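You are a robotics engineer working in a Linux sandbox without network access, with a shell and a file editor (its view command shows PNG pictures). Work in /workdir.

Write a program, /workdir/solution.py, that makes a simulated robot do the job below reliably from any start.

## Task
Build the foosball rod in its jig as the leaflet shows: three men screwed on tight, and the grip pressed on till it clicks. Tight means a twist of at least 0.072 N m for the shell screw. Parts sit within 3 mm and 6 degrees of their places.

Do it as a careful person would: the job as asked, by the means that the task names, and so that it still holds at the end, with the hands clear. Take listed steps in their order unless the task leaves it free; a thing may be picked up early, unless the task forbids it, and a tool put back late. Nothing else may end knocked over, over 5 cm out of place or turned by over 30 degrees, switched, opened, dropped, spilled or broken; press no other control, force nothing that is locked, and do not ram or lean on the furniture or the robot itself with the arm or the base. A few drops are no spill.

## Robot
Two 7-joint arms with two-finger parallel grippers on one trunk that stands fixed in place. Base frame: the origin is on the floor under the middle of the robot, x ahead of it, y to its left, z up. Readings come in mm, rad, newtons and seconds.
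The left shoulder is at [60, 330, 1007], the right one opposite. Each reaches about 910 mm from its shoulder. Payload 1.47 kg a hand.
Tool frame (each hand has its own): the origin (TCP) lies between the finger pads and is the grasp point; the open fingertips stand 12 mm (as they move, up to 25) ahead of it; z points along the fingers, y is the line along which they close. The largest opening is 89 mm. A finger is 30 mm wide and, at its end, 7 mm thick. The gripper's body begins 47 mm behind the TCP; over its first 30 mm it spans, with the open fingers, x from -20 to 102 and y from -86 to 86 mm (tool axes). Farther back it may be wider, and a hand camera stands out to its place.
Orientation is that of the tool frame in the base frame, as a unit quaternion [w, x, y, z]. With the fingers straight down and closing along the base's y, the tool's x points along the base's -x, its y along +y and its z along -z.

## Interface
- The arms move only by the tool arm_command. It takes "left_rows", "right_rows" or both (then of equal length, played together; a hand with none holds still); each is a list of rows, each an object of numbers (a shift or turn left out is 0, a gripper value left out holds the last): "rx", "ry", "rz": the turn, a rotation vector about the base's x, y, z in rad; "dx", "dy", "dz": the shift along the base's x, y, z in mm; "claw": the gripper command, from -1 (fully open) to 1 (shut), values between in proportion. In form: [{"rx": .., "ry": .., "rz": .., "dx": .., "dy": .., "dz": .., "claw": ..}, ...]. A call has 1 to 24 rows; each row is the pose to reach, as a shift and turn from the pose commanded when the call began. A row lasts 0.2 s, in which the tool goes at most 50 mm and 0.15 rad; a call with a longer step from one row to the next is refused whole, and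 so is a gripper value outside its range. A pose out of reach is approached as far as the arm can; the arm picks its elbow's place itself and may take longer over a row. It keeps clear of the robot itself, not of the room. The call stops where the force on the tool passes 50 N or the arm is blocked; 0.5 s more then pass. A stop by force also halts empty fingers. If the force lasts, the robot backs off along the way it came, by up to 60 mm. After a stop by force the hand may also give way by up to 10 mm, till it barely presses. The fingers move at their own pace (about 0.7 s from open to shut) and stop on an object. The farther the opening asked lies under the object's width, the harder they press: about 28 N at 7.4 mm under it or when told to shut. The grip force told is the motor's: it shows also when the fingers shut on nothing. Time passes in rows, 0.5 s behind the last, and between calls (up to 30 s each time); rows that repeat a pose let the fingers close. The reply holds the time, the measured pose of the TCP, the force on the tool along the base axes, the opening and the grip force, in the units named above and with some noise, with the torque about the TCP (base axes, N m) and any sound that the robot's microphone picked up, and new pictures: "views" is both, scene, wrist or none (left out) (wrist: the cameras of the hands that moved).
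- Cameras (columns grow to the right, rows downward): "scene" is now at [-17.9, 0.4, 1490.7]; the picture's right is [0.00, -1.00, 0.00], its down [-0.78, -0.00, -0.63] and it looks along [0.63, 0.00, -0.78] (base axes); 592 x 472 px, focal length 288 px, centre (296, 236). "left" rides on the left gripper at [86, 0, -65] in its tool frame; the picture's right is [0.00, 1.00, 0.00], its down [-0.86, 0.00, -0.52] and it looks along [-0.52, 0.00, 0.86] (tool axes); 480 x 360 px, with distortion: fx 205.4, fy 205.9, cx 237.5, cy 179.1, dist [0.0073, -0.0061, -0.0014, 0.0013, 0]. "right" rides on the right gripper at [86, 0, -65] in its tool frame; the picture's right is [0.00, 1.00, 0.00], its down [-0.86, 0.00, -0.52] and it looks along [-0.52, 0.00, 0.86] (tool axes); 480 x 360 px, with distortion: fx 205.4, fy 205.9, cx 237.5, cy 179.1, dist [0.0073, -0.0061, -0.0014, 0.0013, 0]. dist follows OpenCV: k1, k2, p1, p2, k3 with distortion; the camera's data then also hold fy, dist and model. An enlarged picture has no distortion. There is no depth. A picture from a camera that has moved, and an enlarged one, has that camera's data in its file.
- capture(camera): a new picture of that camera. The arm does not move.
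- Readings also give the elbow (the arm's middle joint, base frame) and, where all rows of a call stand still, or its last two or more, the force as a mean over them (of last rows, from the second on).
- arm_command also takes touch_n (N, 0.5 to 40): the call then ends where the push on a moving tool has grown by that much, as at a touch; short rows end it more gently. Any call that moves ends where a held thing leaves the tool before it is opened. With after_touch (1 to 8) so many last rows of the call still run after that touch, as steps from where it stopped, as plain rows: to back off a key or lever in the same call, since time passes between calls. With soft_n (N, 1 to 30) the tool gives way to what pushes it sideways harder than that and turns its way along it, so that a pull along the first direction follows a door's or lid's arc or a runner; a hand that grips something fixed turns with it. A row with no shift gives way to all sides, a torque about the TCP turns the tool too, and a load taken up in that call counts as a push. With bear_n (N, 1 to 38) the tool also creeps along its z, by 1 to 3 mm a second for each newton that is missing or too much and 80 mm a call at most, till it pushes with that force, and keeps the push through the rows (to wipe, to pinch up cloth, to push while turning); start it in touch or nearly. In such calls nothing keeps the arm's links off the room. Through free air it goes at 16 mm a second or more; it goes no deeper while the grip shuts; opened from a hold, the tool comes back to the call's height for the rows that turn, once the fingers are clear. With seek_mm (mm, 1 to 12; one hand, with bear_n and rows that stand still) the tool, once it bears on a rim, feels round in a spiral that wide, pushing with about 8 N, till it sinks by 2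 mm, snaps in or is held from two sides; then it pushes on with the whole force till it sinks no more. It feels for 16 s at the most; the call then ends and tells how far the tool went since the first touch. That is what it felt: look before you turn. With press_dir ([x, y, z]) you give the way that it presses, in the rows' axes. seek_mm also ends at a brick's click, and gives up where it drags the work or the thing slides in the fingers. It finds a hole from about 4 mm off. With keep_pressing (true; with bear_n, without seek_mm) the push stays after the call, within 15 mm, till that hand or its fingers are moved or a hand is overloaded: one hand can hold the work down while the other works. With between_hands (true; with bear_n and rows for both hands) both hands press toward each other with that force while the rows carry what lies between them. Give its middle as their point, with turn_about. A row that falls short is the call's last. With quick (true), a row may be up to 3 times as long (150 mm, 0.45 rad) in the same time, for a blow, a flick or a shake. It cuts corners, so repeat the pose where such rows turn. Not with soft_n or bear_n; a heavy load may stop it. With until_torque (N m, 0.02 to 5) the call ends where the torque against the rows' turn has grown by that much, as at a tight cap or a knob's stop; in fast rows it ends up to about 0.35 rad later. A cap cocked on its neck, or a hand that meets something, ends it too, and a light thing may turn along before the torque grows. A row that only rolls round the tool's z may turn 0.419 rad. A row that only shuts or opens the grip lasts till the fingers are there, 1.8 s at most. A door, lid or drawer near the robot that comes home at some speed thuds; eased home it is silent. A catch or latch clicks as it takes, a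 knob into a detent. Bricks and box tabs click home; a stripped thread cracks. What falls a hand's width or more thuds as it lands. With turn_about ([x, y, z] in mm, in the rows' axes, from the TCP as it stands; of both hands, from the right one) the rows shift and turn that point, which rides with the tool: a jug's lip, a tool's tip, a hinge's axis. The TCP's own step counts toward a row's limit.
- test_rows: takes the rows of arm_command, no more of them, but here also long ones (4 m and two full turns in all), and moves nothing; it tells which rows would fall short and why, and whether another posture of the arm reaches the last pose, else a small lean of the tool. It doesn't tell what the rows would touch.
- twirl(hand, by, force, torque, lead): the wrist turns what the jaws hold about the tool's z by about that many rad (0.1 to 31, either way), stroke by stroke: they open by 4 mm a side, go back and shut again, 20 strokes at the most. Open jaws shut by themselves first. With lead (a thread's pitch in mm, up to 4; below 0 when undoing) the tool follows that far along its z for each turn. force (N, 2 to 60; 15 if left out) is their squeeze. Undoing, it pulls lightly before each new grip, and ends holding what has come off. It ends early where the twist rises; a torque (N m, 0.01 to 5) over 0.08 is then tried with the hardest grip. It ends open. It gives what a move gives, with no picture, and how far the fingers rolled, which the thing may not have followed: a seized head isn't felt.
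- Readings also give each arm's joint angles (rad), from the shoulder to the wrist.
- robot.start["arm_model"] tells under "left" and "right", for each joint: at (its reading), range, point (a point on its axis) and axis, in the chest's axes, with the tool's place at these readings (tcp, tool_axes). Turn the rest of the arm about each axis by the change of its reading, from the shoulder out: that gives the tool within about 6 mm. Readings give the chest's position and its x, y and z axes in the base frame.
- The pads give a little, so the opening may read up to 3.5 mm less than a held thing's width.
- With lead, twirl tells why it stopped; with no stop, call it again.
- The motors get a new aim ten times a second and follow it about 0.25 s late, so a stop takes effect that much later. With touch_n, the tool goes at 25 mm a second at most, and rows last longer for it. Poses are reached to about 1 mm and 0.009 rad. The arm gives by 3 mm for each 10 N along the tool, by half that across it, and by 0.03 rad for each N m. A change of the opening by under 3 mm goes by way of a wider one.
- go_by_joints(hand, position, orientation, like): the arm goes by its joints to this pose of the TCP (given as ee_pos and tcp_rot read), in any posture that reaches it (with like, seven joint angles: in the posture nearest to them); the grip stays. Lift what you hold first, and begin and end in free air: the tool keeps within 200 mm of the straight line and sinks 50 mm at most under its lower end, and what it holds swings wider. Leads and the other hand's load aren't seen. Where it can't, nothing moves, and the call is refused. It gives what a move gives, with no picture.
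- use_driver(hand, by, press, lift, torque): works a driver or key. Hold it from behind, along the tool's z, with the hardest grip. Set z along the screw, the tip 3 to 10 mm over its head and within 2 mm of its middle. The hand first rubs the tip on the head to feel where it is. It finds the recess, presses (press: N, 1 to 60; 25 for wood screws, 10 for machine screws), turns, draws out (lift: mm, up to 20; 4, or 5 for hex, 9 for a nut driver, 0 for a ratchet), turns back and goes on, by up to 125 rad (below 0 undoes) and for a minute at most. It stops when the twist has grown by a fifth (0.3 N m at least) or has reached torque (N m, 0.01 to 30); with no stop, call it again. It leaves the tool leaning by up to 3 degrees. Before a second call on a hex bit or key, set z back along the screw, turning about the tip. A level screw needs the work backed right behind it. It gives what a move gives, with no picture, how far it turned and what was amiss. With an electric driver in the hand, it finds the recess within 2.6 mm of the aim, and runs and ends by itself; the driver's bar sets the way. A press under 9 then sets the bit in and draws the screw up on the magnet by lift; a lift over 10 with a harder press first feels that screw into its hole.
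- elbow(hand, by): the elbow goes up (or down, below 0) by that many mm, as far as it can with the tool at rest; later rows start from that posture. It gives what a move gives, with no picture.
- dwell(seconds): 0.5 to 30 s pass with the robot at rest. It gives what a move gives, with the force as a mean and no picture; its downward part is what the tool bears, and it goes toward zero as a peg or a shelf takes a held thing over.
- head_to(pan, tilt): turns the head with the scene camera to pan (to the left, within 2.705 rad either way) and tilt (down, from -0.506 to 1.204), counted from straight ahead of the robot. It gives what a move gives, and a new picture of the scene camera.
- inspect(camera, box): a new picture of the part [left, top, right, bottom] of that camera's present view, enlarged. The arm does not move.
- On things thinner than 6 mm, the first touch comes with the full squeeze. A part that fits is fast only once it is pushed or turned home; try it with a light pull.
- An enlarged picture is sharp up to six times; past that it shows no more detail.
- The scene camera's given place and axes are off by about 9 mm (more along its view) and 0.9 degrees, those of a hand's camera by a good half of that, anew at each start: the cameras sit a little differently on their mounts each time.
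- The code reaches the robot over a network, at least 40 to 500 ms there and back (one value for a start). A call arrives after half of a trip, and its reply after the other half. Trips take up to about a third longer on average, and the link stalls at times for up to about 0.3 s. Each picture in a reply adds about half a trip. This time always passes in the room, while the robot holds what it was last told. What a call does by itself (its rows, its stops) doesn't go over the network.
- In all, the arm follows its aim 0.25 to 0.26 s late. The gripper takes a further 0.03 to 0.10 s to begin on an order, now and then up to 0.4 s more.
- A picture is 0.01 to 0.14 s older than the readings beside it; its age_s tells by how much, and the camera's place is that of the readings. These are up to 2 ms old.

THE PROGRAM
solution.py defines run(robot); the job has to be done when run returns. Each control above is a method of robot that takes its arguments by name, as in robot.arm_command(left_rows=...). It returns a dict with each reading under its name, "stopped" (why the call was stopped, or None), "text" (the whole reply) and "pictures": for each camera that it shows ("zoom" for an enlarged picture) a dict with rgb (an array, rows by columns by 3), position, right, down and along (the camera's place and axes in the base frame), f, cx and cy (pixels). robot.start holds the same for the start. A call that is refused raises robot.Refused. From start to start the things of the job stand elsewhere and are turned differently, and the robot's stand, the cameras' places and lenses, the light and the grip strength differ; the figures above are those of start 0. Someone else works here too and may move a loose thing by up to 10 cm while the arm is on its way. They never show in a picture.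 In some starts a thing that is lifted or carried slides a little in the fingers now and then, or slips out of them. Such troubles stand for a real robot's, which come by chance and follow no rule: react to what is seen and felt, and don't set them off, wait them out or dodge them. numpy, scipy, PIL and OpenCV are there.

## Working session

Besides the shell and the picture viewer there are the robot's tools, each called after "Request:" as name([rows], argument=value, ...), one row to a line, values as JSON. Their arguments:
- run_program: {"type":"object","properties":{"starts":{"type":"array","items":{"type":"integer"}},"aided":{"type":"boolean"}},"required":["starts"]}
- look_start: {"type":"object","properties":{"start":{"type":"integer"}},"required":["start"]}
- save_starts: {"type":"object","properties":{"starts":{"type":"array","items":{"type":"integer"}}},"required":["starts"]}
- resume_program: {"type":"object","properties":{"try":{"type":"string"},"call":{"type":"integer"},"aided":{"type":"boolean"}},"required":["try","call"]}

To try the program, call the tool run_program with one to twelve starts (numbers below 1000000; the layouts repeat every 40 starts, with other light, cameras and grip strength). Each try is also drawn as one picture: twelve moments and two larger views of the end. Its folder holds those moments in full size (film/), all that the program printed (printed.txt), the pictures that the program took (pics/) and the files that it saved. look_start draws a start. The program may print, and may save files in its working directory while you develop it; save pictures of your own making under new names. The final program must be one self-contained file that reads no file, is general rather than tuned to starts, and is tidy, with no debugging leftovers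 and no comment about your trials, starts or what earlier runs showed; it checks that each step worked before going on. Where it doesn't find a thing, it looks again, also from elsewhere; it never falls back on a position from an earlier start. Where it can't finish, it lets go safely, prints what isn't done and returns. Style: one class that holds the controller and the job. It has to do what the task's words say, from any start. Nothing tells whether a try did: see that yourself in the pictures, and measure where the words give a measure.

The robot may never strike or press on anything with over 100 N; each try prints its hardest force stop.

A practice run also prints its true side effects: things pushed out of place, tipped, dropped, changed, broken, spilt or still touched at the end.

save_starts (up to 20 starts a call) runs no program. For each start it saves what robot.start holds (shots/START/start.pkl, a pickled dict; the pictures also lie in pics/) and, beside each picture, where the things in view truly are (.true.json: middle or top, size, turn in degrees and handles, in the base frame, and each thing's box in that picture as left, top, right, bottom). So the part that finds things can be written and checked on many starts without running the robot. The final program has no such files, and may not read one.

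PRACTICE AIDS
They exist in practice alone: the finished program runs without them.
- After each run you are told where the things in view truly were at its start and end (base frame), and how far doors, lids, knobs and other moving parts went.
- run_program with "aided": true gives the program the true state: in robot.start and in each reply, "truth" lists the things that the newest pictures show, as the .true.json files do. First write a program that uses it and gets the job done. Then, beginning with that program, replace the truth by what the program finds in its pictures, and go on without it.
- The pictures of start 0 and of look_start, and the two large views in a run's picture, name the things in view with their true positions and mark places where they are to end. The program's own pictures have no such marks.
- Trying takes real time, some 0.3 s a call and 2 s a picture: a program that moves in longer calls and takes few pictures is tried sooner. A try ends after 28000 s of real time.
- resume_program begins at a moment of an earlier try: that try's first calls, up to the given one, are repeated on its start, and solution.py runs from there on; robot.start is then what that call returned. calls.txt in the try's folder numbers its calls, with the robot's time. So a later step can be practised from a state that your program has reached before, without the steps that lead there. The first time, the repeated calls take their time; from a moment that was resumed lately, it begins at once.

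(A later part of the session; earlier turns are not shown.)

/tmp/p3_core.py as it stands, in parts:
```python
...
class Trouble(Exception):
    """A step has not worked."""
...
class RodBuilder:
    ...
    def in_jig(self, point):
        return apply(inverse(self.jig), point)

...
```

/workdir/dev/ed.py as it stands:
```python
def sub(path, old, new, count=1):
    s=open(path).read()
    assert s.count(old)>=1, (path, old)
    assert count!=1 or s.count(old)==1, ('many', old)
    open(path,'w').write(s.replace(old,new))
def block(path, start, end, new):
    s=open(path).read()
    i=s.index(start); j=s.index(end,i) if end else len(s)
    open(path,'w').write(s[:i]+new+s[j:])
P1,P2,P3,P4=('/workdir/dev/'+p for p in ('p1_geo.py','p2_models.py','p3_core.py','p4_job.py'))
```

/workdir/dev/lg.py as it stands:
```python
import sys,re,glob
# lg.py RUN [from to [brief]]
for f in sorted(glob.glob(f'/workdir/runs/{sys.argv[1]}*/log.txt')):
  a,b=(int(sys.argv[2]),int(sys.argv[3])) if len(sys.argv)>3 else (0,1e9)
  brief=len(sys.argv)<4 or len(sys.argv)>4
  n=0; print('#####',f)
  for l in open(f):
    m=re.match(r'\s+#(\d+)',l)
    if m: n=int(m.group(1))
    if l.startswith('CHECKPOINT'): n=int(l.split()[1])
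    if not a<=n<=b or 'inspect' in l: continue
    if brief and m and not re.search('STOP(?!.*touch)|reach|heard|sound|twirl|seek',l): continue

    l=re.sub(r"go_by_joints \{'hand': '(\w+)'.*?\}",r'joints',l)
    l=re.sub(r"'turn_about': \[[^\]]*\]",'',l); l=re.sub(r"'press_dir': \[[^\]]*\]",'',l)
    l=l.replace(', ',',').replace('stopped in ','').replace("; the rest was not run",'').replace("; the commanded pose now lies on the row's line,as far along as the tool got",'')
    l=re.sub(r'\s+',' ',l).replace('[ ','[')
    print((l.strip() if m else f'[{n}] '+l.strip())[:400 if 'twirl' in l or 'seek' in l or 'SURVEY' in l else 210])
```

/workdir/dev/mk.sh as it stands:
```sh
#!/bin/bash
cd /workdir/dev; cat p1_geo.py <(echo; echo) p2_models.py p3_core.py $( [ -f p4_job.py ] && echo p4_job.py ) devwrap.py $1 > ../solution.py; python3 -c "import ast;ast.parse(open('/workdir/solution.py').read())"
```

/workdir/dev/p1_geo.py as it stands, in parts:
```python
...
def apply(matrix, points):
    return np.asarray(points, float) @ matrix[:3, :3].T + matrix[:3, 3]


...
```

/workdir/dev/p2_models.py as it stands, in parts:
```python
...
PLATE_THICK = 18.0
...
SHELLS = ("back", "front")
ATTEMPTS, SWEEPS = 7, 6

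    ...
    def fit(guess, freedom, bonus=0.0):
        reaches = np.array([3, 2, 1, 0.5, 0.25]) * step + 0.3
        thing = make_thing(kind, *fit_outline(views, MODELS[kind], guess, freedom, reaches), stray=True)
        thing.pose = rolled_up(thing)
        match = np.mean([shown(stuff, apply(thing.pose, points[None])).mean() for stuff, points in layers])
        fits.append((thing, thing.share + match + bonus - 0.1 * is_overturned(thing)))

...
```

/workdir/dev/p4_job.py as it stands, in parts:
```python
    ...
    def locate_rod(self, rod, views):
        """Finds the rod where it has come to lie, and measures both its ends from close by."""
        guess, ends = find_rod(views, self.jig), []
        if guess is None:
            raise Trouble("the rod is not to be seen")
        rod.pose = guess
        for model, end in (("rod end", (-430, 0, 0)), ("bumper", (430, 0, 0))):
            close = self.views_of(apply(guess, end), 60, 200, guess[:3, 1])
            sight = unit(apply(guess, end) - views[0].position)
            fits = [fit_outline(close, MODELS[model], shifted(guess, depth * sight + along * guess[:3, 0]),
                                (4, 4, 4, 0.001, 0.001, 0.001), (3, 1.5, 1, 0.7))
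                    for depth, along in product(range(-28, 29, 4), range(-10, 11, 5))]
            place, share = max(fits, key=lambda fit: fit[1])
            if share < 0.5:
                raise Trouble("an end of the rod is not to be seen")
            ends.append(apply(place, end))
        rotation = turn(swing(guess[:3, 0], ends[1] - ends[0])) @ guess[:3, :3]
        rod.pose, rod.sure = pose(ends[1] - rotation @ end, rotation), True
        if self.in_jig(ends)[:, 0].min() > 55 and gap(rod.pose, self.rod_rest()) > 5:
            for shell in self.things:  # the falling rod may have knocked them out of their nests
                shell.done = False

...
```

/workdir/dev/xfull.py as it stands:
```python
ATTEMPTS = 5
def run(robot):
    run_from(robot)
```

```bash
cd /workdir; python3 dev/lg.py 046_start82 | grep -A60 "DROP rod" | grep -v "SEARCH\|TUCKED\|SURVEY" | cut -c1-200 | head -40; python3 dev/lg.py 046_start85 | grep -A60 "DROP rod" | grep -v "SEARCH\|TUCKED\|FIT\|SURVEY" | cut -c1-200 | head -20; python3 dev/lg.py 046_start80 | grep -A60 "DROP rod" | grep  "ROD\|TROUBLE\|PICK\|bumper" | cut -c1-200 | head -24
```

```text
[177] DROP rod ('left',) row 6
[183] TROUBLE the rod: the rod slipped out of the left hand
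[208] ROD [[62.4,-457.0,-9.8],[97.1,442.4,-7.4]] mid [79.79 -7.29 -8.57] true (array([80.67,-7.04,-7.89]),-4.0,90) yaw 87.7
[253] PICK back right 2.5 at [-13. -190. 7.] to [-95. -450. -6.]
[257] FIT back 0.97 moved [0.11 -0.17 -0.07] [0 -1 1] in jig [-0.2 -190.1 12.2]
[268] TURNOVER back [-40. 164. 9.]
[268] PICK back left 2.6 at [-40. 164. 9.] to [-58. 63. 74.]
[273] FIT back 0.94 moved [-1.05 -0.22 -0.03] [-1 0 4] in jig [-50.4 159.7 4.3]
[307] PICK back right 0.1 at [-107. -450. -10.] to [0. -190. 12.]
[311] FIT back 0.99 moved [0.14 1.44 -0.08] [0 -2 -4] in jig [-94.9 -448.6 -5.7]
[320] FIT back 0.99 moved [-0.26 0.06 -0.25] [0 -8 -1] in jig [-0.1 -125.5 42.1]
[331] FIT back 0.97 moved [0.37 0.42 -0.14] [3 -17 1] in jig [0.4 -189.6 12.3]
[331] PICK back right 0.5 at [-20. -14. 12.] to [-125. 300. -6.]
[335] FIT back 0.97 moved [0.05 -0.23 -0.12] [0 -1 4] in jig [-10.8 -5.5 16.2]
[343] TROUBLE the rod: the back shell slipped out of the right hand
#344 t571 rx3 [518.7,166.2,782.2] F[-0.5,0.0,1.0] T[-0.05,0.0,-0.03] w0.0 g23.2 STOP:row 1 (right hand): the held thing left the tool; the commanded pose is now the measured one
[366] PICK back right 0.3 at [-123. 290. -11.] to [0. 0. 12.]
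[370] FIT back 1.00 moved [0.16 0.02 0.05] [0 0 2] in jig [-122.9 302.7 -5.8]
[378] FIT back 0.96 moved [-2.8 0.28 -0.4 ] [1 6 0] in jig [-2.7 -65.1 42.5]
[388] FIT back 0.96 moved [-0.03 0.54 -0.12] [-3 -17 2] in jig [-0. 0.5 12.3]
[388] PICK back left 1.4 at [-59. 92. 7.] to [0. 190. 12.]
[393] FIT back 0.00 moved [0. 0. 0.] [0 0 0] in jig [-59. 104.3 11.6]
[393] TROUBLE the rod: the back shell is not where it was
[415] PICK back left 1.1 at [-32. 106. 7.] to [0. 190. 12.]
[420] FIT back 0.98 moved [-0.89 -0.96 -0.07] [1 -1 3] in jig [-31.7 117.7 11.7]
[426] TROUBLE the rod: the back shell slipped out of the left hand
[169] DROP rod ('right',) row 3
[176] TROUBLE the rod: the rod slipped out of the right hand
[200] ROD [[85.2,-450.4,-7.8],[64.9,449.4,-7.6]] mid [75.06 -0.51 -7.67] true (array([74.5 ,-4.8 ,-8.03]),180.0,90) yaw 91.4
[228] PICK back right 2.5 at [-12. -190. 8.] to [-58. 112. 12.]
[243] PICK back right 0.2 at [-58. 100. 8.] to [-0. -190. 12.]
#255 t357 rx14 [591.0,-102.9,818.6] F[0.2,0.4,-0.1] T[0.0,-0.03,-0.05] w0.0 g22.7 q[0.45,0.53,-0.05,1.76,0.03,0.85,0.38] STOP:row 14 (right hand): the held thing left the tool; the commanded pose is n
[255] TROUBLE the rod: the back shell slipped out of the right hand
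[269] PICK back right 0.7 at [-15. -117. 7.] to [-0. -190. 12.]
[294] PICK back left 2.9 at [-12. 0. 7.] to [-95. 300. -6.]
[311] PICK back left 0.1 at [-107. 300. -10.] to [0. 0. 12.]
[335] PICK back left 2.5 at [-12. 190. 7.] to [-95. 300. -6.]
[352] PICK back left 0.0 at [-107. 300. -10.] to [0. 190. 12.]
[405] CHECKPOINT 405 == the right front shell (real 853 s)
[405] PICK front right 0.1 at [-112. -382. -13.] to [-0. -190. 12.]
[434] SLID short 0.75 [-1.26 -190.58 13.15]
[440] HEIGHT 0.24
[442] The rod is built.
[207] TROUBLE the rod: the rod slipped out of the left hand
[232] ROD [[76.9,-452.2,-15.8],[74.8,447.8,-7.2]] mid [75.84 -2.2 -11.53] true (array([72.91,-2.5 ,-8.53]),179.0,90) yaw 90.22
[270] PICK back right 2.4 at [-13. -189. 8.] to [-110. -390. -6.]
[288] PICK back right 0.1 at [-122. -390. -10.] to [0. -190. 12.]
[314] PICK back right 2.6 at [-12. 0. 8.] to [-58. 112. 12.]
[332] PICK back right 0.2 at [-58. 100. 8.] to [0. 0. 12.]
[354] PICK back left 2.5 at [-13. 190. 7.] to [-95. 300. -6.]
[372] PICK back left 0.1 at [-107. 300. -10.] to [0. 190. 12.]
[404] FIT bumper 0.86 moved [0.51 0.01 -0.28] [0 0 -1] in jig [75.8 -1.7 -11.8]
[407] TROUBLE the rod: the fingers landed on something at the rod
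[432] ROD [[71.8,-452.2,-10.1],[74.9,447.8,-7.6]] mid [73.34 -2.22 -8.89] true (array([72.91,-2.5 ,-8.53]),179.0,90) yaw 89.89
[472] PICK back right 2.6 at [-12. -189. 8.] to [-110. -390. -6.]
[490] PICK back right 0.1 at [-122. -390. -10.] to [0. -190. 12.]
[516] PICK back right 2.7 at [-12. 1. 7.] to [-58. 112. 12.]
```

```bash
cd /workdir; python3 dev/lg.py 046_start82 335 344 | cut -c1-170;  python3 dev/lg.py 046_start82 268 284 | cut -c1-170; python3 dev/lg.py 046_start82 415 428 | cut -c1-170
```

```text
##### /workdir/runs/046_start82/log.txt
[335] FIT back 0.97 moved [0.05 -0.23 -0.12] [0 -1 4] in jig [-10.8 -5.5 16.2]
#336 t559 rx2 [626.4,-137.3,806.4] F[0.1,0.2,0.4] T[0.01,0.02,0.03] w46.3 g0.0
#337 t560 rx2 [627.5,-138.6,806.4] F[0.4,0.2,0.4] T[0.01,0.04,-0.04] w46.3 g0.0
#338 t562 {'touch_n': 4} rx4 [627.6,-138.2,789.6] F[0.3,0.7,0.8] T[-0.01,0.01,-0.02] w46.3 g0.1
#339 t563 rx2 [627.9,-138.4,788.9] F[0.6,0.3,0.4] T[-0.01,-0.05,0.02] w46.3 g0.0
#340 t564 rx1 [627.8,-138.3,789.0] F[0.6,0.2,0.0] T[0.03,0.0,-0.03] w32.3 g28.1
#341 t565 rx3 [626.6,-138.5,814.0] F[0.1,0.3,-0.3] T[0.01,0.02,0.02] w32.3 g27.9
#342 t568 rx10 [517.8,165.5,813.9] F[0.3,0.3,0.0] T[0.0,-0.04,0.01] w32.3 g27.9 q[0.63,0.91,0.32,1.16,-0.28,1.11,-0.61]
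#343 t570 rx4 [518.1,165.7,780.8] F[0.1,0.3,-0.5] T[0.02,0.02,-0.02] w0.0 g22.3
[343] TROUBLE the rod: the back shell slipped out of the right hand
#344 t571 rx3 [518.7,166.2,782.2] F[-0.5,0.0,1.0] T[-0.05,0.0,-0.03] w0.0 g23.2 STOP:row 1 (right hand): the held thing left the tool; the commanded pose is now the measu
##### /workdir/runs/046_start82/log.txt
#268 t444 rx5 [541.5,-578.7,819.4] F[-0.6,0.2,-0.5] T[0.01,0.0,-0.02] w40.5 g0.0
[268] TURNOVER back [-40. 164. 9.]
[268] PICK back left 2.6 at [-40. 164. 9.] to [-58. 63. 74.]
#269 t447 rx2 [541.0,-577.9,858.8] F[0.2,-0.2,0.7] T[-0.01,-0.02,0.02] w40.5 g0.1
#270 t449 joints rx0 [299.7,-560.3,1060.4] F[0.5,0.1,0.3] T[0.0,0.02,-0.01] w40.5 g0.0
#271 t453 joints lx0 [591.7,30.9,865.7] F[-0.1,1.5,-0.6] T[-0.04,0.03,-0.03] w44.8 g0.1
#272 t454 lx3 [591.9,30.7,838.6] F[0.3,0.3,-0.9] T[0.01,-0.01,0.01] w45.9 g0.1
[273] FIT back 0.94 moved [-1.05 -0.22 -0.03] [-1 0 4] in jig [-50.4 159.7 4.3]
#274 t456 lx2 [593.0,29.6,807.3] F[-0.9,0.1,0.2] T[-0.03,0.04,-0.02] w45.9 g0.1
#275 t458 {'touch_n': 4} lx4 [592.9,31.6,790.0] F[-0.6,-0.4,0.1] T[-0.02,-0.02,0.02] w45.9 g0.2
#276 t459 lx2 [592.8,30.4,789.1] F[0.3,0.4,-0.6] T[0.02,0.03,-0.02] w45.9 g0.0
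#277 t460 lx2 [592.8,30.4,788.1] F[0.5,0.3,0.3] T[0.01,0.0,0.01] w45.9 g0.1
#278 t462 lx1 [593.1,30.7,788.5] F[0.0,-0.3,0.5] T[0.0,0.01,0.0] w32.7 g27.5
#279 t463 lx3 [593.0,31.3,813.2] F[-1.0,-0.1,-0.3] T[0.02,0.0,-0.01] w32.7 g27.6
#280 t464 lx2 [593.7,30.6,848.8] F[0.1,-0.6,-0.6] T[-0.01,0.0,-0.02] w32.7 g27.7
#281 t469 lx22 [583.7,-42.1,879.6] F[0.1,-0.2,-0.7] T[0.0,-0.02,-0.01] w32.0 g27.1 q[-0.28,0.95,0.67,1.76,1.46,1.1,-2.61]
#282 t471 lx5 [584.3,-42.8,834.8] F[-0.2,-0.4,-0.7] T[0.0,0.02,-0.04] w32.0 g27.5
#283 t473 {'touch_n': 2.5} lx7 [584.7,-43.6,823.5] F[0.1,0.1,0.8] T[-0.07,-0.04,0.0] w32.0 g27.0 q[-0.23,1.09,0.62,1.67,1.42,1.11,-2.65] STOP:row 6 (left hand): touch
#284 t474 lx1 [584.7,-43.6,823.4] F[0.0,-0.3,-0.2] T[0.02,0.0,-0.02] w40.5 g0.1
##### /workdir/runs/046_start82/log.txt
[415] SEARCH screw at [172. -156. 0.] score 2.03 share 0.92 found [185.7 -160.6 -15.3] x [-0.77 -0.63 0.11] zz 0.99 1s
[415] SEARCH screw at [186. -161. -15.] score 2.05 share 0.93 found [185.7 -160.6 -15.3] x [-0.77 -0.63 0.11] zz 0.99 1s
[415] SURVEY [('rod',81,17,1.0),('driver',-159,-113,1.0),('grip',98,-393,0.71),('front',-94,-516,1.0),('front',-149,-296,1.0),('front',-130,-393,1.0),('screw',-181,116,1.
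[415] PICK back left 1.1 at [-32. 106. 7.] to [0. 190. 12.]
#416 t698 rx2 [794.4,-274.0,870.0] F[0.9,0.7,0.3] T[0.01,0.02,0.0] w45.0 g0.1
#417 t700 joints rx0 [299.3,-560.0,1060.2] F[-0.7,0.8,0.0] T[0.04,0.01,-0.02] w45.0 g0.0
#418 t703 joints lx0 [609.2,-14.4,863.1] F[-0.9,-0.6,-0.2] T[0.03,-0.01,-0.01] w45.1 g0.1
#419 t704 lx3 [610.4,-13.0,838.0] F[0.4,-0.2,0.4] T[0.01,0.02,-0.03] w45.1 g0.1
[420] FIT back 0.98 moved [-0.89 -0.96 -0.07] [1 -1 3] in jig [-31.7 117.7 11.7]
#421 t706 lx2 [609.4,-13.9,805.2] F[0.1,-0.6,0.6] T[0.0,0.0,0.01] w45.1 g0.1
#422 t707 {'touch_n': 4} lx4 [610.2,-14.6,788.6] F[0.5,0.6,0.3] T[-0.02,0.03,0.03] w45.1 g0.2
#423 t708 lx2 [610.2,-14.3,787.5] F[-0.4,0.6,-0.3] T[0.04,-0.02,-0.02] w45.1 g0.2
#424 t710 lx1 [610.0,-14.4,787.7] F[0.4,-0.5,-0.3] T[0.01,0.0,0.01] w32.6 g27.8
#425 t711 lx3 [610.2,-14.5,812.6] F[-0.1,0.4,-1.0] T[-0.02,0.06,-0.03] w32.6 g28.1
#426 t712 lx1 [610.2,-14.2,816.8] F[0.5,0.0,0.3] T[0.01,-0.03,0.03] w25.3 g2.8
[426] TROUBLE the rod: the back shell slipped out of the left hand
#427 t713 lx3 [609.7,-14.0,824.8] F[-0.2,0.8,0.7] T[0.0,0.04,0.0] w0.1 g15.7 STOP:row 2 (left hand): the held thing left the tool; the commanded pose is now the measured 
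#428 t714 lx3 [609.3,-14.0,890.4] F[0.0,-0.1,-0.9] T[-0.02,0.0,0.0] w0.1 g15.9
```

```bash
cd /workdir/dev; cat > e22.py <<'E'
from ed import *
sub(P4, '''            place, share = max(fits, key=lambda fit: fit[1])
            if share < 0.5:
                raise Trouble("an end''', '''            place, share = max(fits, key=lambda fit: fit[1] * (self.in_jig(apply(fit[0], end))[2] > 5 - PLATE_THICK))
            if share < 0.5:
                raise Trouble("an end''')
sub(P2, "ATTEMPTS, SWEEPS = 7, 6", "ATTEMPTS, SWEEPS = 10, 6")
E
python3 e22.py; printf 'ATTEMPTS = 6\ndef run(robot):\n    run_from(robot)\n' > xfull.py; ./mk.sh xfull.py; df -h /workdir | tail -1
```

```text
/dev/vda        252G  9.8G   72G  13% /
```

Request:
run_program(starts=[67,87,88,89,90,91,92,93,94,95,96,97])

```text
start 67: the program ran to its end; ended at 1705 s after 725 calls; force stops 0; side effects: none; picture: runs/047_start67/film.png
truly, at the start (base frame, mm): foosball man back shell middle [572.0, 211.0, 749.0], turned -88.0 degrees; foosball man front shell middle [711.0, -407.0, 746.0], turned -74.0 degrees; foosball man back shell middle [587.0, 269.0, 749.0], turned -86.0 degrees; foosball man front shell middle [564.0, -436.0, 746.0], turned -51.0 degrees; foosball man back shell middle [629.0, 395.0, 749.0], turned 177.0 degrees; foosball man front shell middle [722.0, -585.0, 746.0], turned -1.0 degrees; spare foosball rod middle [814.0, -80.0, 760.0], turned 180.0 degrees; shell screw middle [496.0, 148.0, 753.0], turned 106.0 degrees; shell screw middle [512.0, 62.0, 753.0], turned -93.0 degrees; shell screw middle [563.0, 99.0, 753.0], turned 80.0 degrees; rod grip middle [885.0, -336.0, 756.0], turned -14.0 degrees; cross screwdriver middle [534.0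, -208.0, 755.0], turned 81.0 degrees
truly, at the end (base frame, mm): foosball man back shell middle [675.0, -80.0, 767.0], turned -90.0 degrees; foosball man front shell middle [675.0, -80.0, 777.0], turned -91.0 degrees; foosball man back shell middle [675.0, 110.0, 767.0], turned -91.0 degrees; foosball man front shell middle [675.0, -269.0, 777.0], turned -90.0 degrees; foosball man back shell middle [675.0, -270.0, 767.0], turned -90.0 degrees; foosball man front shell middle [675.0, 110.0, 777.0], turned -91.0 degrees; spare foosball rod middle [693.0, -80.0, 771.0], turned -180.0 degrees; shell screw middle [674.0, -80.0, 775.0], turned 36.0 degrees; shell screw middle [674.0, 110.0, 775.0], turned -174.0 degrees; rod grip middle [694.0, -525.0, 771.0], turned -180.0 degrees
the grip: the grip could not be gripped where it lay
The rod is built.

start 87: the program ran to its end; ended at 1742 s after 724 calls; force stops 0; side effects: none; picture: runs/047_start87/film.png
truly, at the start (base frame, mm): foosball man back shell middle [577.0, 336.0, 749.0], turned 117.0 degrees; foosball man front shell middle [538.0, -307.0, 746.0], turned 153.0 degrees; foosball man back shell middle [592.0, 430.0, 749.0], turned -86.0 degrees; foosball man front shell middle [628.0, -480.0, 746.0], turned -86.0 degrees; foosball man back shell middle [569.0, 549.0, 749.0], turned -54.0 degrees; foosball man front shell middle [648.0, -328.0, 746.0], turned 147.0 degrees; spare foosball rod middle [814.0, 20.0, 760.0], turned 180.0 degrees; shell screw middle [498.0, 448.0, 753.0], turned -153.0 degrees; shell screw middle [515.0, 238.0, 753.0], turned -63.0 degrees; shell screw middle [529.0, 45.0, 753.0], turned 141.0 degrees; rod grip middle [757.0, -363.0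, 756.0], turned -24.0 degrees; cross screwdriver middle [523.0, -122.0, 755.0], turned 91.0 degrees
truly, at the end (base frame, mm): foosball man back shell middle [675.0, -170.0, 767.0], turned -90.0 degrees; foosball man front shell middle [676.0, 210.0, 777.0], turned -91.0 degrees; foosball man back shell middle [676.0, 210.0, 767.0], turned -90.0 degrees; foosball man front shell middle [675.0, -170.0, 777.0], turned -90.0 degrees; foosball man back shell middle [675.0, 20.0, 767.0], turned -90.0 degrees; foosball man front shell middle [675.0, 20.0, 777.0], turned -91.0 degrees; spare foosball rod middle [693.0, 20.0, 771.0], turned 180.0 degrees; shell screw middle [674.0, 20.0, 775.0], turned 125.0 degrees; shell screw middle [674.0, -170.0, 775.0], turned -141.0 degrees; shell screw middle [674.0, 210.0, 775.0], turned -19.0 degrees; rod grip middle [692.0, -425.0, 771.0], turned 1.0 degrees
The rod is built.

start 88: the program ran to its end; ended at 1590 s after 666 calls; force stops 0; side effects: none; picture: runs/047_start88/film.png
truly, at the start (base frame, mm): foosball man back shell middle [558.0, 194.0, 749.0], turned -57.0 degrees; foosball man front shell middle [505.0, -579.0, 746.0], turned -18.0 degrees; foosball man back shell middle [530.0, 282.0, 749.0], turned -92.0 degrees; foosball man front shell middle [536.0, -371.0, 746.0], turned -98.0 degrees; foosball man back shell middle [542.0, 405.0, 749.0], turned -74.0 degrees; foosball man front shell middle [612.0, -479.0, 746.0], turned 33.0 degrees; spare foosball rod middle [764.0, -80.0, 760.0], turned -180.0 degrees; shell screw middle [464.0, 31.0, 753.0], turned 2.0 degrees; shell screw middle [525.0, 79.0, 753.0], turned 13.0 degrees; shell screw middle [479.0, 242.0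, 753.0], turned -56.0 degrees; rod grip middle [708.0, -412.0, 756.0], turned -21.0 degrees; cross screwdriver middle [490.0, -221.0, 755.0], turned 86.0 degrees
truly, at the end (base frame, mm): foosball man back shell middle [626.0, -270.0, 767.0], turned -90.0 degrees; foosball man front shell middle [625.0, 110.0, 777.0], turned -90.0 degrees; foosball man back shell middle [625.0, 110.0, 767.0], turned -91.0 degrees; foosball man front shell middle [625.0, -270.0, 777.0], turned -90.0 degrees; foosball man back shell middle [625.0, -80.0, 767.0], turned -90.0 degrees; foosball man front shell middle [625.0, -80.0, 777.0], turned -90.0 degrees; spare foosball rod middle [643.0, -80.0, 771.0], turned 180.0 degrees; shell screw middle [624.0, -80.0, 775.0], turned 114.0 degrees; shell screw middle [624.0, -270.0, 775.0], turned -52.0 degrees; shell screw middle [624.0, 110.0, 775.0], turned -111.0 degrees; rod grip middle [643.0, -525.0, 771.0], turned 179.0 degrees
The rod is built.

start 89: the program ran to its end; ended at 1435 s after 643 calls; force stops 0; side effects: none; picture: runs/047_start89/film.png
truly, at the start (base frame, mm): foosball man back shell middle [492.0, 207.0, 749.0], turned -112.0 degrees; foosball man front shell middle [471.0, -372.0, 747.0], turned -111.0 degrees; foosball man back shell middle [468.0, 299.0, 749.0], turned -78.0 degrees; foosball man front shell middle [468.0, -481.0, 746.0], turned -107.0 degrees; foosball man back shell middle [538.0, 420.0, 749.0], turned 105.0 degrees; foosball man front shell middle [549.0, -643.0, 746.0], turned -127.0 degrees; spare foosball rod middle [714.0, -80.0, 760.0], turned 180.0 degrees; shell screw middle [412.0, 102.0, 753.0], turned -39.0 degrees; shell screw middle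 [480.0, -14.0, 753.0], turned 36.0 degrees; rod grip middle [603.0, -493.0, 756.0], turned -21.0 degrees; cross screwdriver middle [434.0, -132.0, 755.0], turned 92.0 degrees
truly, at the end (base frame, mm): foosball man back shell middle [576.0, -80.0, 767.0], turned -90.0 degrees; foosball man front shell middle [575.0, 110.0, 777.0], turned -90.0 degrees; foosball man back shell middle [575.0, 110.0, 767.0], turned -90.0 degrees; foosball man front shell middle [575.0, -270.0, 777.0], turned -90.0 degrees; foosball man back shell middle [575.0, -270.0, 767.0], turned -90.0 degrees; foosball man front shell middle [575.0, -80.0, 777.0], turned -90.0 degrees; spare foosball rod middle [593.0, -80.0, 771.0], turned -180.0 degrees; shell screw middle [574.0, -80.0, 775.0], turned -91.0 degrees; shell screw middle [574.0, 110.0, 775.0], turned -28.0 degrees; rod grip middle [593.0, -525.0, 771.0], turned 175.0 degrees
the middle front shell: the front shell is not where it was
The rod is built.

start 90: the program ran to its end; ended at 1772 s after 723 calls; force stops 0; side effects: none; picture: runs/047_start90/film.png
truly, at the start (base frame, mm): foosball man back shell middle [517.0, 210.0, 749.0], turned -89.0 degrees; foosball man front shell middle [527.0, -378.0, 746.0], turned -108.0 degrees; foosball man back shell middle [526.0, 298.0, 749.0], turned -101.0 degrees; foosball man front shell middle [511.0, -603.0, 746.0], turned -88.0 degrees; foosball man back shell middle [480.0, 423.0, 749.0], turned 171.0 degrees; foosball man front shell middle [565.0, -518.0, 746.0], turned -108.0 degrees; spare foosball rod middle [764.0, -80.0, 760.0], turned 180.0 degrees; shell screw middle [703.0, 227.0, 753.0], turned 1.0 degrees; shell screw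 middle [443.0, 80.0, 753.0], turned 112.0 degrees; rod grip middle [693.0, -436.0, 756.0], turned -38.0 degrees; cross screwdriver middle [496.0, -160.0, 755.0], turned 88.0 degrees
truly, at the end (base frame, mm): foosball man back shell middle [625.0, -81.0, 767.0], turned -90.0 degrees; foosball man front shell middle [625.0, -80.0, 777.0], turned -90.0 degrees; foosball man back shell middle [625.0, 110.0, 767.0], turned -90.0 degrees; foosball man front shell middle [625.0, 111.0, 777.0], turned -90.0 degrees; foosball man back shell middle [625.0, -270.0, 767.0], turned -90.0 degrees; foosball man front shell middle [625.0, -269.0, 777.0], turned -90.0 degrees; spare foosball rod middle [643.0, -80.0, 771.0], turned 180.0 degrees; shell screw middle [624.0, 110.0, 775.0], turned -56.0 degrees; shell screw middle [624.0, -81.0, 775.0], turned 52.0 degrees; rod grip middle [642.0, -525.0, 771.0], turned 2.0 degrees
The rod is built.

start 91: the program ran to its end; ended at 2016 s after 946 calls; force stops 0; side effects: none; picture: runs/047_start91/film.png
truly, at the start (base frame, mm): foosball man back shell middle [570.0, 345.0, 749.0], turned 36.0 degrees; foosball man front shell middle [711.0, -269.0, 746.0], turned -88.0 degrees; foosball man back shell middle [765.0, 360.0, 749.0], turned 178.0 degrees; foosball man front shell middle [697.0, -492.0, 746.0], turned 67.0 degrees; foosball man back shell middle [547.0, 508.0, 749.0], turned -162.0 degrees; foosball man front shell middle [500.0, -341.0, 746.0], turned -3.0 degrees; spare foosball rod middle [814.0, 20.0, 760.0], turned 180.0 degrees; shell screw middle [492.0, -56.0, 753.0], turned 10.0 degrees; shell screw middle [491.0, -95.0, 753.0], turned -135.0 degrees; rod grip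 middle [642.0, -360.0, 756.0], turned -51.0 degrees; cross screwdriver middle [538.0, -62.0, 755.0], turned 85.0 degrees
truly, at the end (base frame, mm): foosball man back shell middle [675.0, 20.0, 767.0], turned -90.0 degrees; foosball man front shell middle [675.0, -170.0, 777.0], turned -90.0 degrees; foosball man back shell middle [675.0, -170.0, 767.0], turned -91.0 degrees; foosball man front shell middle [675.0, 210.0, 777.0], turned -90.0 degrees; foosball man back shell middle [675.0, 210.0, 767.0], turned -91.0 degrees; foosball man front shell middle [675.0, 21.0, 777.0], turned -91.0 degrees; spare foosball rod middle [693.0, 20.0, 771.0], turned -180.0 degrees; shell screw middle [674.0, 20.0, 775.0], turned -28.0 degrees; shell screw middle [674.0, 210.0, 775.0], turned -132.0 degrees; rod grip middle [693.0, -425.0, 771.0], turned 4.0 degrees
the rod: the fingers landed on something at the front shell
the left front shell: the front shell slipped out of the right hand
tightening the middle screw: the screwdriver slipped out of the left hand
tightening the middle screw: the fingers did not get the screwdriver
tightening the middle screw: the fingers did not get the screwdriver
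tightening the left screw: the screwdriver is not where it was
tightening the left screw: the screwdriver has shifted in the fingers
tightening the left screw: the fingers did not get the screwdriver
tightening the left screw: the screwdriver is not where it was
tightening the left screw: the fingers did not get the screwdriver
The rod is built.

start 92: the program ran to its end; ended at 1545 s after 685 calls; force stops 0; side effects: none; picture: runs/047_start92/film.png
truly, at the start (base frame, mm): foosball man back shell middle [477.0, 246.0, 749.0], turned -75.0 degrees; foosball man front shell middle [518.0, -325.0, 746.0], turned -97.0 degrees; foosball man back shell middle [486.0, 333.0, 749.0], turned -93.0 degrees; foosball man front shell middle [551.0, -539.0, 746.0], turned -78.0 degrees; foosball man back shell middle [493.0, 506.0, 749.0], turned -155.0 degrees; foosball man front shell middle [465.0, -417.0, 746.0], turned -102.0 degrees; spare foosball rod middle [714.0, -30.0, 760.0], turned 180.0 degrees; shell screw middle [465.0, 156.0, 753.0], turned 27.0 degrees; shell screw middle [402.0, 335.0, 753.0], turned -47.0 degrees; shell screw middle [386.0, 160.0, 753.0], turned 85.0 degrees; rod grip middle [651.0, -371.0, 756.0], turned -24.0 degrees; cross screwdriver middle [438.0, -163.0, 755.0], turned 79.0 degrees
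truly, at the end (base frame, mm): foosball man back shell middle [576.0, -220.0, 767.0], turned -90.0 degrees; foosball man front shell middle [575.0, -30.0, 777.0], turned -90.0 degrees; foosball man back shell middle [575.0, 160.0, 767.0], turned -91.0 degrees; foosball man front shell middle [575.0, 161.0, 777.0], turned -91.0 degrees; foosball man back shell middle [575.0, -30.0, 767.0], turned -90.0 degrees; foosball man front shell middle [576.0, -220.0, 777.0], turned -90.0 degrees; spare foosball rod middle [593.0, -30.0, 771.0], turned -180.0 degrees; shell screw middle [574.0, -220.0, 775.0], turned 115.0 degrees; shell screw middle [574.0, 160.0, 775.0], turned -118.0 degrees; shell screw middle [574.0, -30.0, 775.0], turned 5.0 degrees; rod grip middle [593.0, -475.0, 771.0], turned 179.0 degrees
the right front shell: the fingers did not get the front shell
tightening the left screw: the screwdriver slipped out of the left hand
The rod is built.

start 93: the program ran to its end; ended at 1590 s after 693 calls; force stops 0; side effects: none; picture: runs/047_start93/film.png
truly, at the start (base frame, mm): foosball man back shell middle [408.0, 269.0, 749.0], turned -83.0 degrees; foosball man front shell middle [442.0, -348.0, 746.0], turned 94.0 degrees; foosball man back shell middle [440.0, 356.0, 749.0], turned -95.0 degrees; foosball man front shell middle [567.0, -557.0, 746.0], turned -85.0 degrees; foosball man back shell middle [428.0, 428.0, 749.0], turned -77.0 degrees; foosball man front shell middle [425.0, -500.0, 746.0], turned 12.0 degrees; spare foosball rod middle [664.0, -30.0, 760.0], turned 180.0 degrees; shell screw middle [420.0, -37.0, 753.0], turned -55.0 degrees; shell screw middle [365.0, 116.0, 753.0], turned 163.0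 degrees; shell screw middle [703.0, 132.0, 753.0], turned 113.0 degrees; rod grip middle [592.0, -370.0, 756.0], turned -36.0 degrees; cross screwdriver middle [377.0, -147.0, 755.0], turned 90.0 degrees
truly, at the end (base frame, mm): foosball man back shell middle [525.0, -220.0, 767.0], turned -90.0 degrees; foosball man front shell middle [525.0, 161.0, 777.0], turned -90.0 degrees; foosball man back shell middle [525.0, -30.0, 767.0], turned -90.0 degrees; foosball man front shell middle [525.0, -219.0, 777.0], turned -90.0 degrees; foosball man back shell middle [525.0, 160.0, 767.0], turned -90.0 degrees; foosball man front shell middle [525.0, -30.0, 777.0], turned -90.0 degrees; spare foosball rod middle [543.0, -30.0, 771.0], turned -180.0 degrees; shell screw middle [524.0, -30.0, 775.0], turned -84.0 degrees; shell screw middle [524.0, -220.0, 775.0], turned 68.0 degrees; shell screw middle [524.0, 160.0, 775.0], turned 54.0 degrees; rod grip middle [543.0, -475.0, 771.0], turned 178.0 degrees
the rod: the grip is not where it was
The rod is built.

start 94: the program ran to its end; ended at 1468 s after 725 calls; force stops 0; side effects: none; picture: runs/047_start94/film.png
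truly, at the start (base frame, mm): foosball man back shell middle [589.0, 344.0, 749.0], turned 8.0 degrees; foosball man front shell middle [559.0, -262.0, 746.0], turned -96.0 degrees; foosball man back shell middle [624.0, 548.0, 749.0], turned -114.0 degrees; foosball man front shell middle [570.0, -335.0, 746.0], turned 108.0 degrees; foosball man back shell middle [566.0, 448.0, 749.0], turned -86.0 degrees; foosball man front shell middle [662.0, -472.0, 746.0], turned -52.0 degrees; spare foosball rod middle [814.0, 20.0, 760.0], turned 180.0 degrees; shell screw middle [517.0, 35.0, 753.0], turned 103.0 degrees; shell screw middle [510.0, 273.0, 753.0], turned 12.0 degrees; shell screw middle [511.0, 179.0, 753.0], turned 100.0 degrees; rod grip middle [755.0, -379.0, 756.0], turned -24.0 degrees; cross screwdriver middle [556.0, -68.0, 755.0], turned 90.0 degrees
truly, at the end (base frame, mm): foosball man back shell middle [675.0, -170.0, 767.0], turned -90.0 degrees; foosball man front shell middle [675.0, -171.0, 777.0], turned -90.0 degrees; foosball man back shell middle [675.0, 20.0, 767.0], turned -90.0 degrees; foosball man front shell middle [675.0, 210.0, 777.0], turned -90.0 degrees; foosball man back shell middle [675.0, 210.0, 767.0], turned -90.0 degrees; foosball man front shell middle [675.0, 21.0, 777.0], turned -90.0 degrees; spare foosball rod middle [693.0, 20.0, 771.0], turned 180.0 degrees; shell screw middle [674.0, 20.0, 775.0], turned 58.0 degrees; shell screw middle [674.0, 210.0, 775.0], turned -57.0 degrees; shell screw middle [674.0, -170.0, 775.0], turned 47.0 degrees; rod grip middle [692.0, -425.0, 771.0], turned 178.0 degrees
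starting the left screw: the screw is not where it was
The rod is built.

start 95: the program ran to its end; ended at 2197 s after 840 calls; force stops 0; side effects: none; picture: runs/047_start95/film.png
truly, at the start (base frame, mm): foosball man back shell middle [589.0, 222.0, 749.0], turned -94.0 degrees; foosball man front shell middle [612.0, -368.0, 746.0], turned -97.0 degrees; foosball man back shell middle [575.0, 291.0, 749.0], turned -83.0 degrees; foosball man front shell middle [544.0, -449.0, 746.0], turned 90.0 degrees; foosball man back shell middle [567.0, 400.0, 749.0], turned 24.0 degrees; foosball man front shell middle [569.0, -537.0, 746.0], turned 131.0 degrees; spare foosball rod middle [814.0, -80.0, 760.0], turned 180.0 degrees; shell screw middle [515.0, 107.0, 753.0], turned 34.0 degrees; shell screw middle [501.0, 424.0, 753.0], turned 172.0 degrees; shell screw middle [512.0, -100.0, 753.0], turned 86.0 degrees; rod grip middle [669.0, -505.0, 756.0], turned -22.0 degrees; cross screwdriver middle [558.0, -172.0, 755.0], turned 86.0 degrees
truly, at the end (base frame, mm): foosball man back shell middle [675.0, 110.0, 767.0], turned -90.0 degrees; foosball man front shell middle [676.0, -269.0, 777.0], turned -90.0 degrees; foosball man back shell middle [676.0, -80.0, 767.0], turned -90.0 degrees; foosball man front shell middle [675.0, 110.0, 777.0], turned -89.0 degrees; foosball man back shell middle [676.0, -270.0, 767.0], turned -90.0 degrees; foosball man front shell middle [675.0, -81.0, 777.0], turned -90.0 degrees; spare foosball rod middle [693.0, -80.0, 771.0], turned -180.0 degrees; shell screw middle [674.0, -270.0, 775.0], turned -62.0 degrees; shell screw middle [674.0, 110.0, 775.0], turned -109.0 degrees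; shell screw middle [674.0, -80.0, 775.0], turned 37.0 degrees; rod grip middle [694.0, -525.0, 771.0], turned 2.0 degrees
the left back shell: the back shell is not where it was
The rod is built.

start 96: the program ran to its end; ended at 1454 s after 763 calls; force stops 0; side effects: none; picture: runs/047_start96/film.png
truly, at the start (base frame, mm): foosball man back shell middle [472.0, 228.0, 749.0], turned -74.0 degrees; foosball man front shell middle [475.0, -383.0, 746.0], turned -77.0 degrees; foosball man back shell middle [491.0, 427.0, 749.0], turned 97.0 degrees; foosball man front shell middle [448.0, -523.0, 746.0], turned -148.0 degrees; foosball man back shell middle [478.0, 303.0, 749.0], turned -89.0 degrees; foosball man front shell middle [622.0, -563.0, 746.0], turned -160.0 degrees; spare foosball rod middle [714.0, -80.0, 760.0], turned -180.0 degrees; shell screw middle [424.0, -47.0, 753.0], turned 161.0 degrees; shell screw middle [447.0, 131.0, 753.0], turned -123.0 degrees; shell screw middle [409.0, 5.0, 753.0], turned 90.0 degrees; rod grip middle [614.0, -421.0, 756.0], turned -26.0 degrees; cross screwdriver middle [421.0, -231.0, 755.0], turned 87.0 degrees
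truly, at the end (base frame, mm): foosball man back shell middle [575.0, -80.0, 767.0], turned -90.0 degrees; foosball man front shell middle [575.0, -269.0, 777.0], turned -90.0 degrees; foosball man back shell middle [575.0, -270.0, 767.0], turned -90.0 degrees; foosball man front shell middle [575.0, -81.0, 777.0], turned -91.0 degrees; foosball man back shell middle [575.0, 110.0, 767.0], turned -90.0 degrees; foosball man front shell middle [575.0, 110.0, 777.0], turned -91.0 degrees; spare foosball rod middle [593.0, -80.0, 771.0], turned 180.0 degrees; shell screw middle [574.0, -270.0, 775.0], turned 164.0 degrees; shell screw middle [574.0, 110.0, 775.0], turned 39.0 degrees; rod grip middle [593.0, -525.0, 771.0], turned 3.0 degrees
the left back shell: the back shell slipped out of the left hand
the right back shell: the back shell slipped out of the left hand
The rod is built.

start 97: the program ran to its end; ended at 1439 s after 701 calls; force stops 0; side effects: none; picture: runs/047_start97/film.png
truly, at the start (base frame, mm): foosball man back shell middle [476.0, 292.0, 749.0], turned 120.0 degrees; foosball man front shell middle [518.0, -305.0, 746.0], turned -93.0 degrees; foosball man back shell middle [484.0, 392.0, 749.0], turned -106.0 degrees; foosball man front shell middle [572.0, -433.0, 746.0], turned 150.0 degrees; foosball man back shell middle [450.0, 517.0, 749.0], turned -60.0 degrees; foosball man front shell middle [429.0, -464.0, 746.0], turned -170.0 degrees; spare foosball rod middle [714.0, 20.0, 760.0], turned 180.0 degrees; shell screw middle [419.0, 187.0, 753.0], turned -169.0 degrees; shell screw middle [675.0, 168.0, 753.0], turned 114.0 degrees; shell screw middle [679.0, -72.0, 753.0], turned 115.0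 degrees; rod grip middle [784.0, -352.0, 756.0], turned -5.0 degrees; cross screwdriver middle [445.0, -28.0, 755.0], turned 99.0 degrees
truly, at the end (base frame, mm): foosball man back shell middle [575.0, -170.0, 767.0], turned -90.0 degrees; foosball man front shell middle [575.0, -170.0, 777.0], turned -90.0 degrees; foosball man back shell middle [575.0, 20.0, 767.0], turned -91.0 degrees; foosball man front shell middle [575.0, 20.0, 777.0], turned -91.0 degrees; foosball man back shell middle [575.0, 210.0, 767.0], turned -90.0 degrees; foosball man front shell middle [575.0, 211.0, 777.0], turned -90.0 degrees; spare foosball rod middle [593.0, 20.0, 771.0], turned 180.0 degrees; shell screw middle [574.0, -170.0, 775.0], turned 124.0 degrees; shell screw middle [574.0, 20.0, 775.0], turned 75.0 degrees; rod grip middle [593.0, -425.0, 771.0], turned 180.0 degrees
The rod is built.
```

```bash
cd /workdir; python3 dev/lg.py 047_start91 | grep -v "TWIST\|HEIGHT\|SET \|SWEPT\|DRAWN\|twirl\|TUCKED\|SLID" | sed -n '/== the rod/,$p' | grep -v "FIT front\|FIT shank\|FIT blade\|FIT standing" | cut -c1-175 | head -90
```

```text
[144] CHECKPOINT 144 == the rod (real 367 s)
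[144] PICK front right 1.2 at [22. -289. -13.] to [-58. -78. 0.]
[151] TROUBLE the rod: the fingers landed on something at the front shell
[165] SEARCH front at [-24. -295. 0.] score 1.92 share 0.98 found [-17.3 -299.5 -13. ] x [1. 0.02 -0. ] zz 1.0 2s
[165] SEARCH front at [-17. -299. -13.] score 1.92 share 0.97 found [-17.3 -299.5 -13. ] x [1. 0.02 -0. ] zz 1.0 2s
[165] SURVEY [('rod',121,25,1.0),('driver',-161,-120,1.0),('front',-193,-356,1.0),('front',-1,-510,1.0),('grip',-52,-379,1.0),('screw',-202,-115,1.0),('screw',-201,-77,1.0),('
[165] PICK grip right 0.8 at [-52. -379. -2.] to [-95. -450. -2.]
[168] FIT grip 0.91 moved [-0.61 1.35 0.08] [0 2 -7] in jig [-50.7 -379.3 -2.4]
[179] PICK front right 0.4 at [-17. -299. -13.] to [-58. -78. 0.]
[202] FIT bumper 0.65 moved [-0.42 -0.06 -1.58] [0 1 0] in jig [121.1 -0.4 0.4]
[219] FIT bumper 0.84 moved [-0.76 -0.74 -0.98] [0 0 0] in jig [0.7 0.6 11.4]
[219] CHECKPOINT 219 == the right front shell (real 550 s)
[219] PICK front right 0.2 at [-58. -91. 5.] to [0. -190. 12.]
[245] CHECKPOINT 245 == the middle front shell (real 610 s)
[245] PICK front right 0.7 at [-193. -356. -13.] to [0. 0. 12.]
[270] CHECKPOINT 270 == the left front shell (real 669 s)
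[270] PICK front right 0.7 at [-1. -510. -13.] to [-58. -112. 0.]
#281 t445 rx1 [686.5,-486.9,816.9] F[0.8,0.2,-0.3] T[0.04,0.02,0.0] w0.1 g15.1 STOP:row 1 (right hand): the held thing left the tool; the commanded pose is now the measured on
[281] TROUBLE the left front shell: the front shell slipped out of the right hand
[294] SEARCH front at [-17. -486. 0.] score 1.91 share 0.98 found [3.8 -499.4 -13. ] x [-0.83 0.56 -0. ] zz 1.0 2s
[294] SEARCH front at [4. -499. -13.] score 1.91 share 0.98 found [3.8 -499.4 -13. ] x [-0.83 0.56 -0. ] zz 1.0 2s
[294] SURVEY [('driver',-161,-120,1.0),('grip',-95,-450,1.0),('screw',-202,-115,1.0),('screw',-201,-77,1.0),('screw',-127,121,1.0),('front',4,-499,0.98)] 7529
[294] PICK front right 0.8 at [4. -499. -13.] to [-58. -112. 0.]
[308] PICK front left 0.5 at [-58. -99. 5.] to [0. 190. 12.]
[333] CHECKPOINT 333 == starting the middle screw (real 833 s)
[333] PICK screw left 0.1 at [-201. -77. -1.] to [-19. 0. 17.]
[396] CHECKPOINT 396 == tightening the middle screw (real 1384 s)
[396] PICK driver left 0.8 at [-161. -120. -2.] to [-159. -82. -5.]
[400] FIT driver 0.76 moved [-1.71 -4.33 -0.09] [0 0 -39] in jig [-154.9 -83.8 -4.9]
#406 t829 lx2 [528.7,-120.0,834.6] F[0.5,0.0,-0.3] T[0.0,0.0,0.02] w0.0 g17.2 STOP:row 2 (left hand): the held thing left the tool; the commanded pose is now the measured one
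[406] TROUBLE tightening the middle screw: the screwdriver slipped out of the left hand
[420] SEARCH driver at [-174. -142. 0.] score 1.58 share 0.84 found [-169.9 -121. -4.1] x [0.15 0.99 -0.05] zz 1.0 1s
[420] SEARCH driver at [-170. -121. -4.] score 1.59 share 0.84 found [-169.9 -121. -4.1] x [0.15 0.99 -0.05] zz 1.0 1s
[420] SURVEY [('grip',-95,-450,1.0),('screw',-202,-115,1.0),('screw',-127,121,1.0),('driver',-170,-121,0.84)] 7529
[420] PICK driver left 2.2 at [-170. -121. -4.] to [-164. -83. -6.]
[423] FIT driver 0.61 moved [0.86 -0.64 -0.01] [0 0 7] in jig [-163.2 -82.6 -5.9]
[428] TROUBLE tightening the middle screw: the fingers did not get the screwdriver
[444] SEARCH driver at [-173. -141. 0.] score 1.57 share 0.84 found [-169.7 -120.9 -4.2] x [0.15 0.99 -0.04] zz 0.97 1s
[444] SEARCH driver at [-170. -121. -4.] score 1.6 share 0.85 found [-169.7 -121. -4.1] x [0.15 0.99 -0.05] zz 1.0 1s
[444] SURVEY [('grip',-95,-450,1.0),('screw',-202,-115,1.0),('screw',-127,121,1.0),('driver',-170,-121,0.85)] 7529
[444] PICK driver left 5.1 at [-170. -121. -4.] to [-164. -83. -6.]
[447] FIT driver 0.56 moved [0.99 -0.44 -0.03] [0 -1 10] in jig [-163.3 -82.3 -5.9]
[452] TROUBLE tightening the middle screw: the fingers did not get the screwdriver
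[468] SEARCH driver at [-173. -142. 0.] score 1.56 share 0.84 found [-169. -120.6 -4.1] x [0.14 0.99 -0.04] zz 0.97 1s
[468] SEARCH driver at [-169. -121. -4.] score 1.58 share 0.84 found [-168.9 -120.7 -3.8] x [0.14 0.99 -0.05] zz 1.0 1s
[468] SURVEY [('grip',-95,-450,1.0),('screw',-202,-115,1.0),('screw',-127,121,1.0),('driver',-169,-121,0.84)] 7529
[468] PICK driver left 5.3 at [-169. -121. -4.] to [-155. -90. -5.]
[471] FIT driver 0.75 moved [0.02 0.08 0.03] [0 1 -8] in jig [-163.5 -82.9 -5.5]
[485] PICK driver left 1.2 at [-155. -52. -2.] to [-155. -90. -5.]
[489] FIT driver 0.58 moved [-1.13 0.8 -0.07] [0 1 8] in jig [-154.2 -88.9 -5. ]
[499] FIT driver 0.61 moved [0.74 0.08 -0.4 ] [0 2 3] in jig [-55. 69.1 144.3]
[541] CHECKPOINT 541 == starting the left screw (real 1618 s)
[541] PICK screw left 0.0 at [-202. -115. -1.] to [-19. 190. 17.]
[590] CHECKPOINT 590 == tightening the left screw (real 1811 s)
[590] PICK driver left 3.9 at [-158. -122. -2.] to [-155. -90. -5.]
[594] FIT driver 0.74 moved [0.27 -1.42 -0.09] [0 -1 -19] in jig [-153.5 -83.7 -5. ]
[607] PICK driver left 1.2 at [-155. -52. -2.] to [-155. -90. -5.]
[611] FIT driver 0.49 moved [-0.38 -0.32 -0.03] [0 0 9] in jig [-155.3 -89.6 -5. ]
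[611] TROUBLE tightening the left screw: the screwdriver is not where it was
[625] SEARCH driver at [-156. -34. 0.] score 1.47 share 0.77 found [-155.9 -51.6 -6.1] x [0. -1. -0.1] zz 0.94 1s
[625] SEARCH driver at [-156. -52. -6.] score 1.47 share 0.77 found [-156. -51.6 -6.3] x [0. -1. -0.1] zz 0.94 1s
[625] SURVEY [('grip',-95,-450,1.0),('screw',-127,121,1.0),('driver',-156,-52,0.77)] 7529
[625] PICK driver left 4.1 at [-156. -52. -6.] to [-156. -90. -10.]
[628] FIT driver 0.65 moved [1.26 1.5 -0.09] [0 -2 8] in jig [-154.6 -90.7 -10.7]
[638] FIT driver 0.56 moved [0.9 0.61 -2.28] [0 27 15] in jig [-53.2 118.8 144.7]
[641] TROUBLE tightening the left screw: the screwdriver has shifted in the fingers
[651] SURVEY [('driver',-158,-122,0.77),('grip',-95,-450,1.0),('screw',-127,121,1.0)] 7529
[651] PICK driver right 3.9 at [-158. -122. -2.] to [-140. -120. -5.]
[654] FIT driver 0.73 moved [-1.24 -0.83 -0.1 ] [0 -1 -8] in jig [-152.8 -85. -5. ]
[659] TROUBLE tightening the left screw: the fingers did not get the screwdriver
[675] SEARCH driver at [-161. -143. 0.] score 1.55 share 0.82 found [-157.8 -122.8 -3.6] x [0.12 0.99 -0.04] zz 0.94 1s
[675] SEARCH driver at [-158. -123. -4.] score 1.58 share 0.85 found [-157.9 -122.7 -3.9] x [0.12 0.99 -0.05] zz 0.98 1s
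[675] SURVEY [('grip',-95,-450,1.0),('screw',-127,121,1.0),('driver',-158,-123,0.85)] 7529
[675] PICK driver right 5.0 at [-158. -123. -4.] to [-140. -120. -5.]
[679] FIT driver 0.78 moved [2.96 -0.04 -0.09] [0 -3 3] in jig [-152.9 -81.9 -6. ]
[693] PICK driver left 1.2 at [-140. -82. -2.] to [-140. -120. -5.]
[698] FIT driver 0.50 moved [-4.3 0.76 -0.09] [0 0 18] in jig [-139.2 -115.7 -4.8]
[698] TROUBLE tightening the left screw: the screwdriver is not where it was
[712] SEARCH driver at [-141. -60. 0.] score 1.5 share 0.76 found [-139.9 -78. -3.6] x [0.01 -1. -0.05] zz 1.0 1s
[712] SEARCH driver at [-140. -78. -4.] score 1.52 share 0.8 found [-139.9 -78. -3.7] x [0.01 -1. -0.06] zz 0.96 1s
[712] SURVEY [('grip',-95,-450,1.0),('screw',-127,121,1.0),('driver',-140,-78,0.8)] 7529
[712] PICK driver left 4.2 at [-140. -78. -4.] to [-140. -116. -6.]
[715] FIT driver 0.54 moved [0.68 0.5 -0.04] [0 0 5] in jig [-139. -116.8 -5.8]
[720] TROUBLE tightening the left screw: the fingers did not get the screwdriver
[736] SEARCH driver at [-141. -60. 0.] score 1.5 share 0.77 found [-140.4 -77.9 -5.8] x [-0.01 -1. -0.1 ] zz 0.99 1s
[736] SEARCH driver at [-140. -78. -6.] score 1.51 share 0.78 found [-140.5 -77.9 -6.1] x [-0.01 -0.99 -0.1 ] zz 0.99 1s
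[736] SURVEY [('grip',-95,-450,1.0),('screw',-127,121,1.0),('driver',-141,-78,0.78)] 7529
[736] PICK driver left 3.5 at [-141. -78. -6.] to [-140. -60. -5.]
[739] FIT driver 0.82 moved [0.25 1.69 0.02] [0 2 9] in jig [-139.1 -116.2 -9.9]
[751] PICK driver left 0.9 at [-140. -98. -2.] to [-140. -60. -5.]
```

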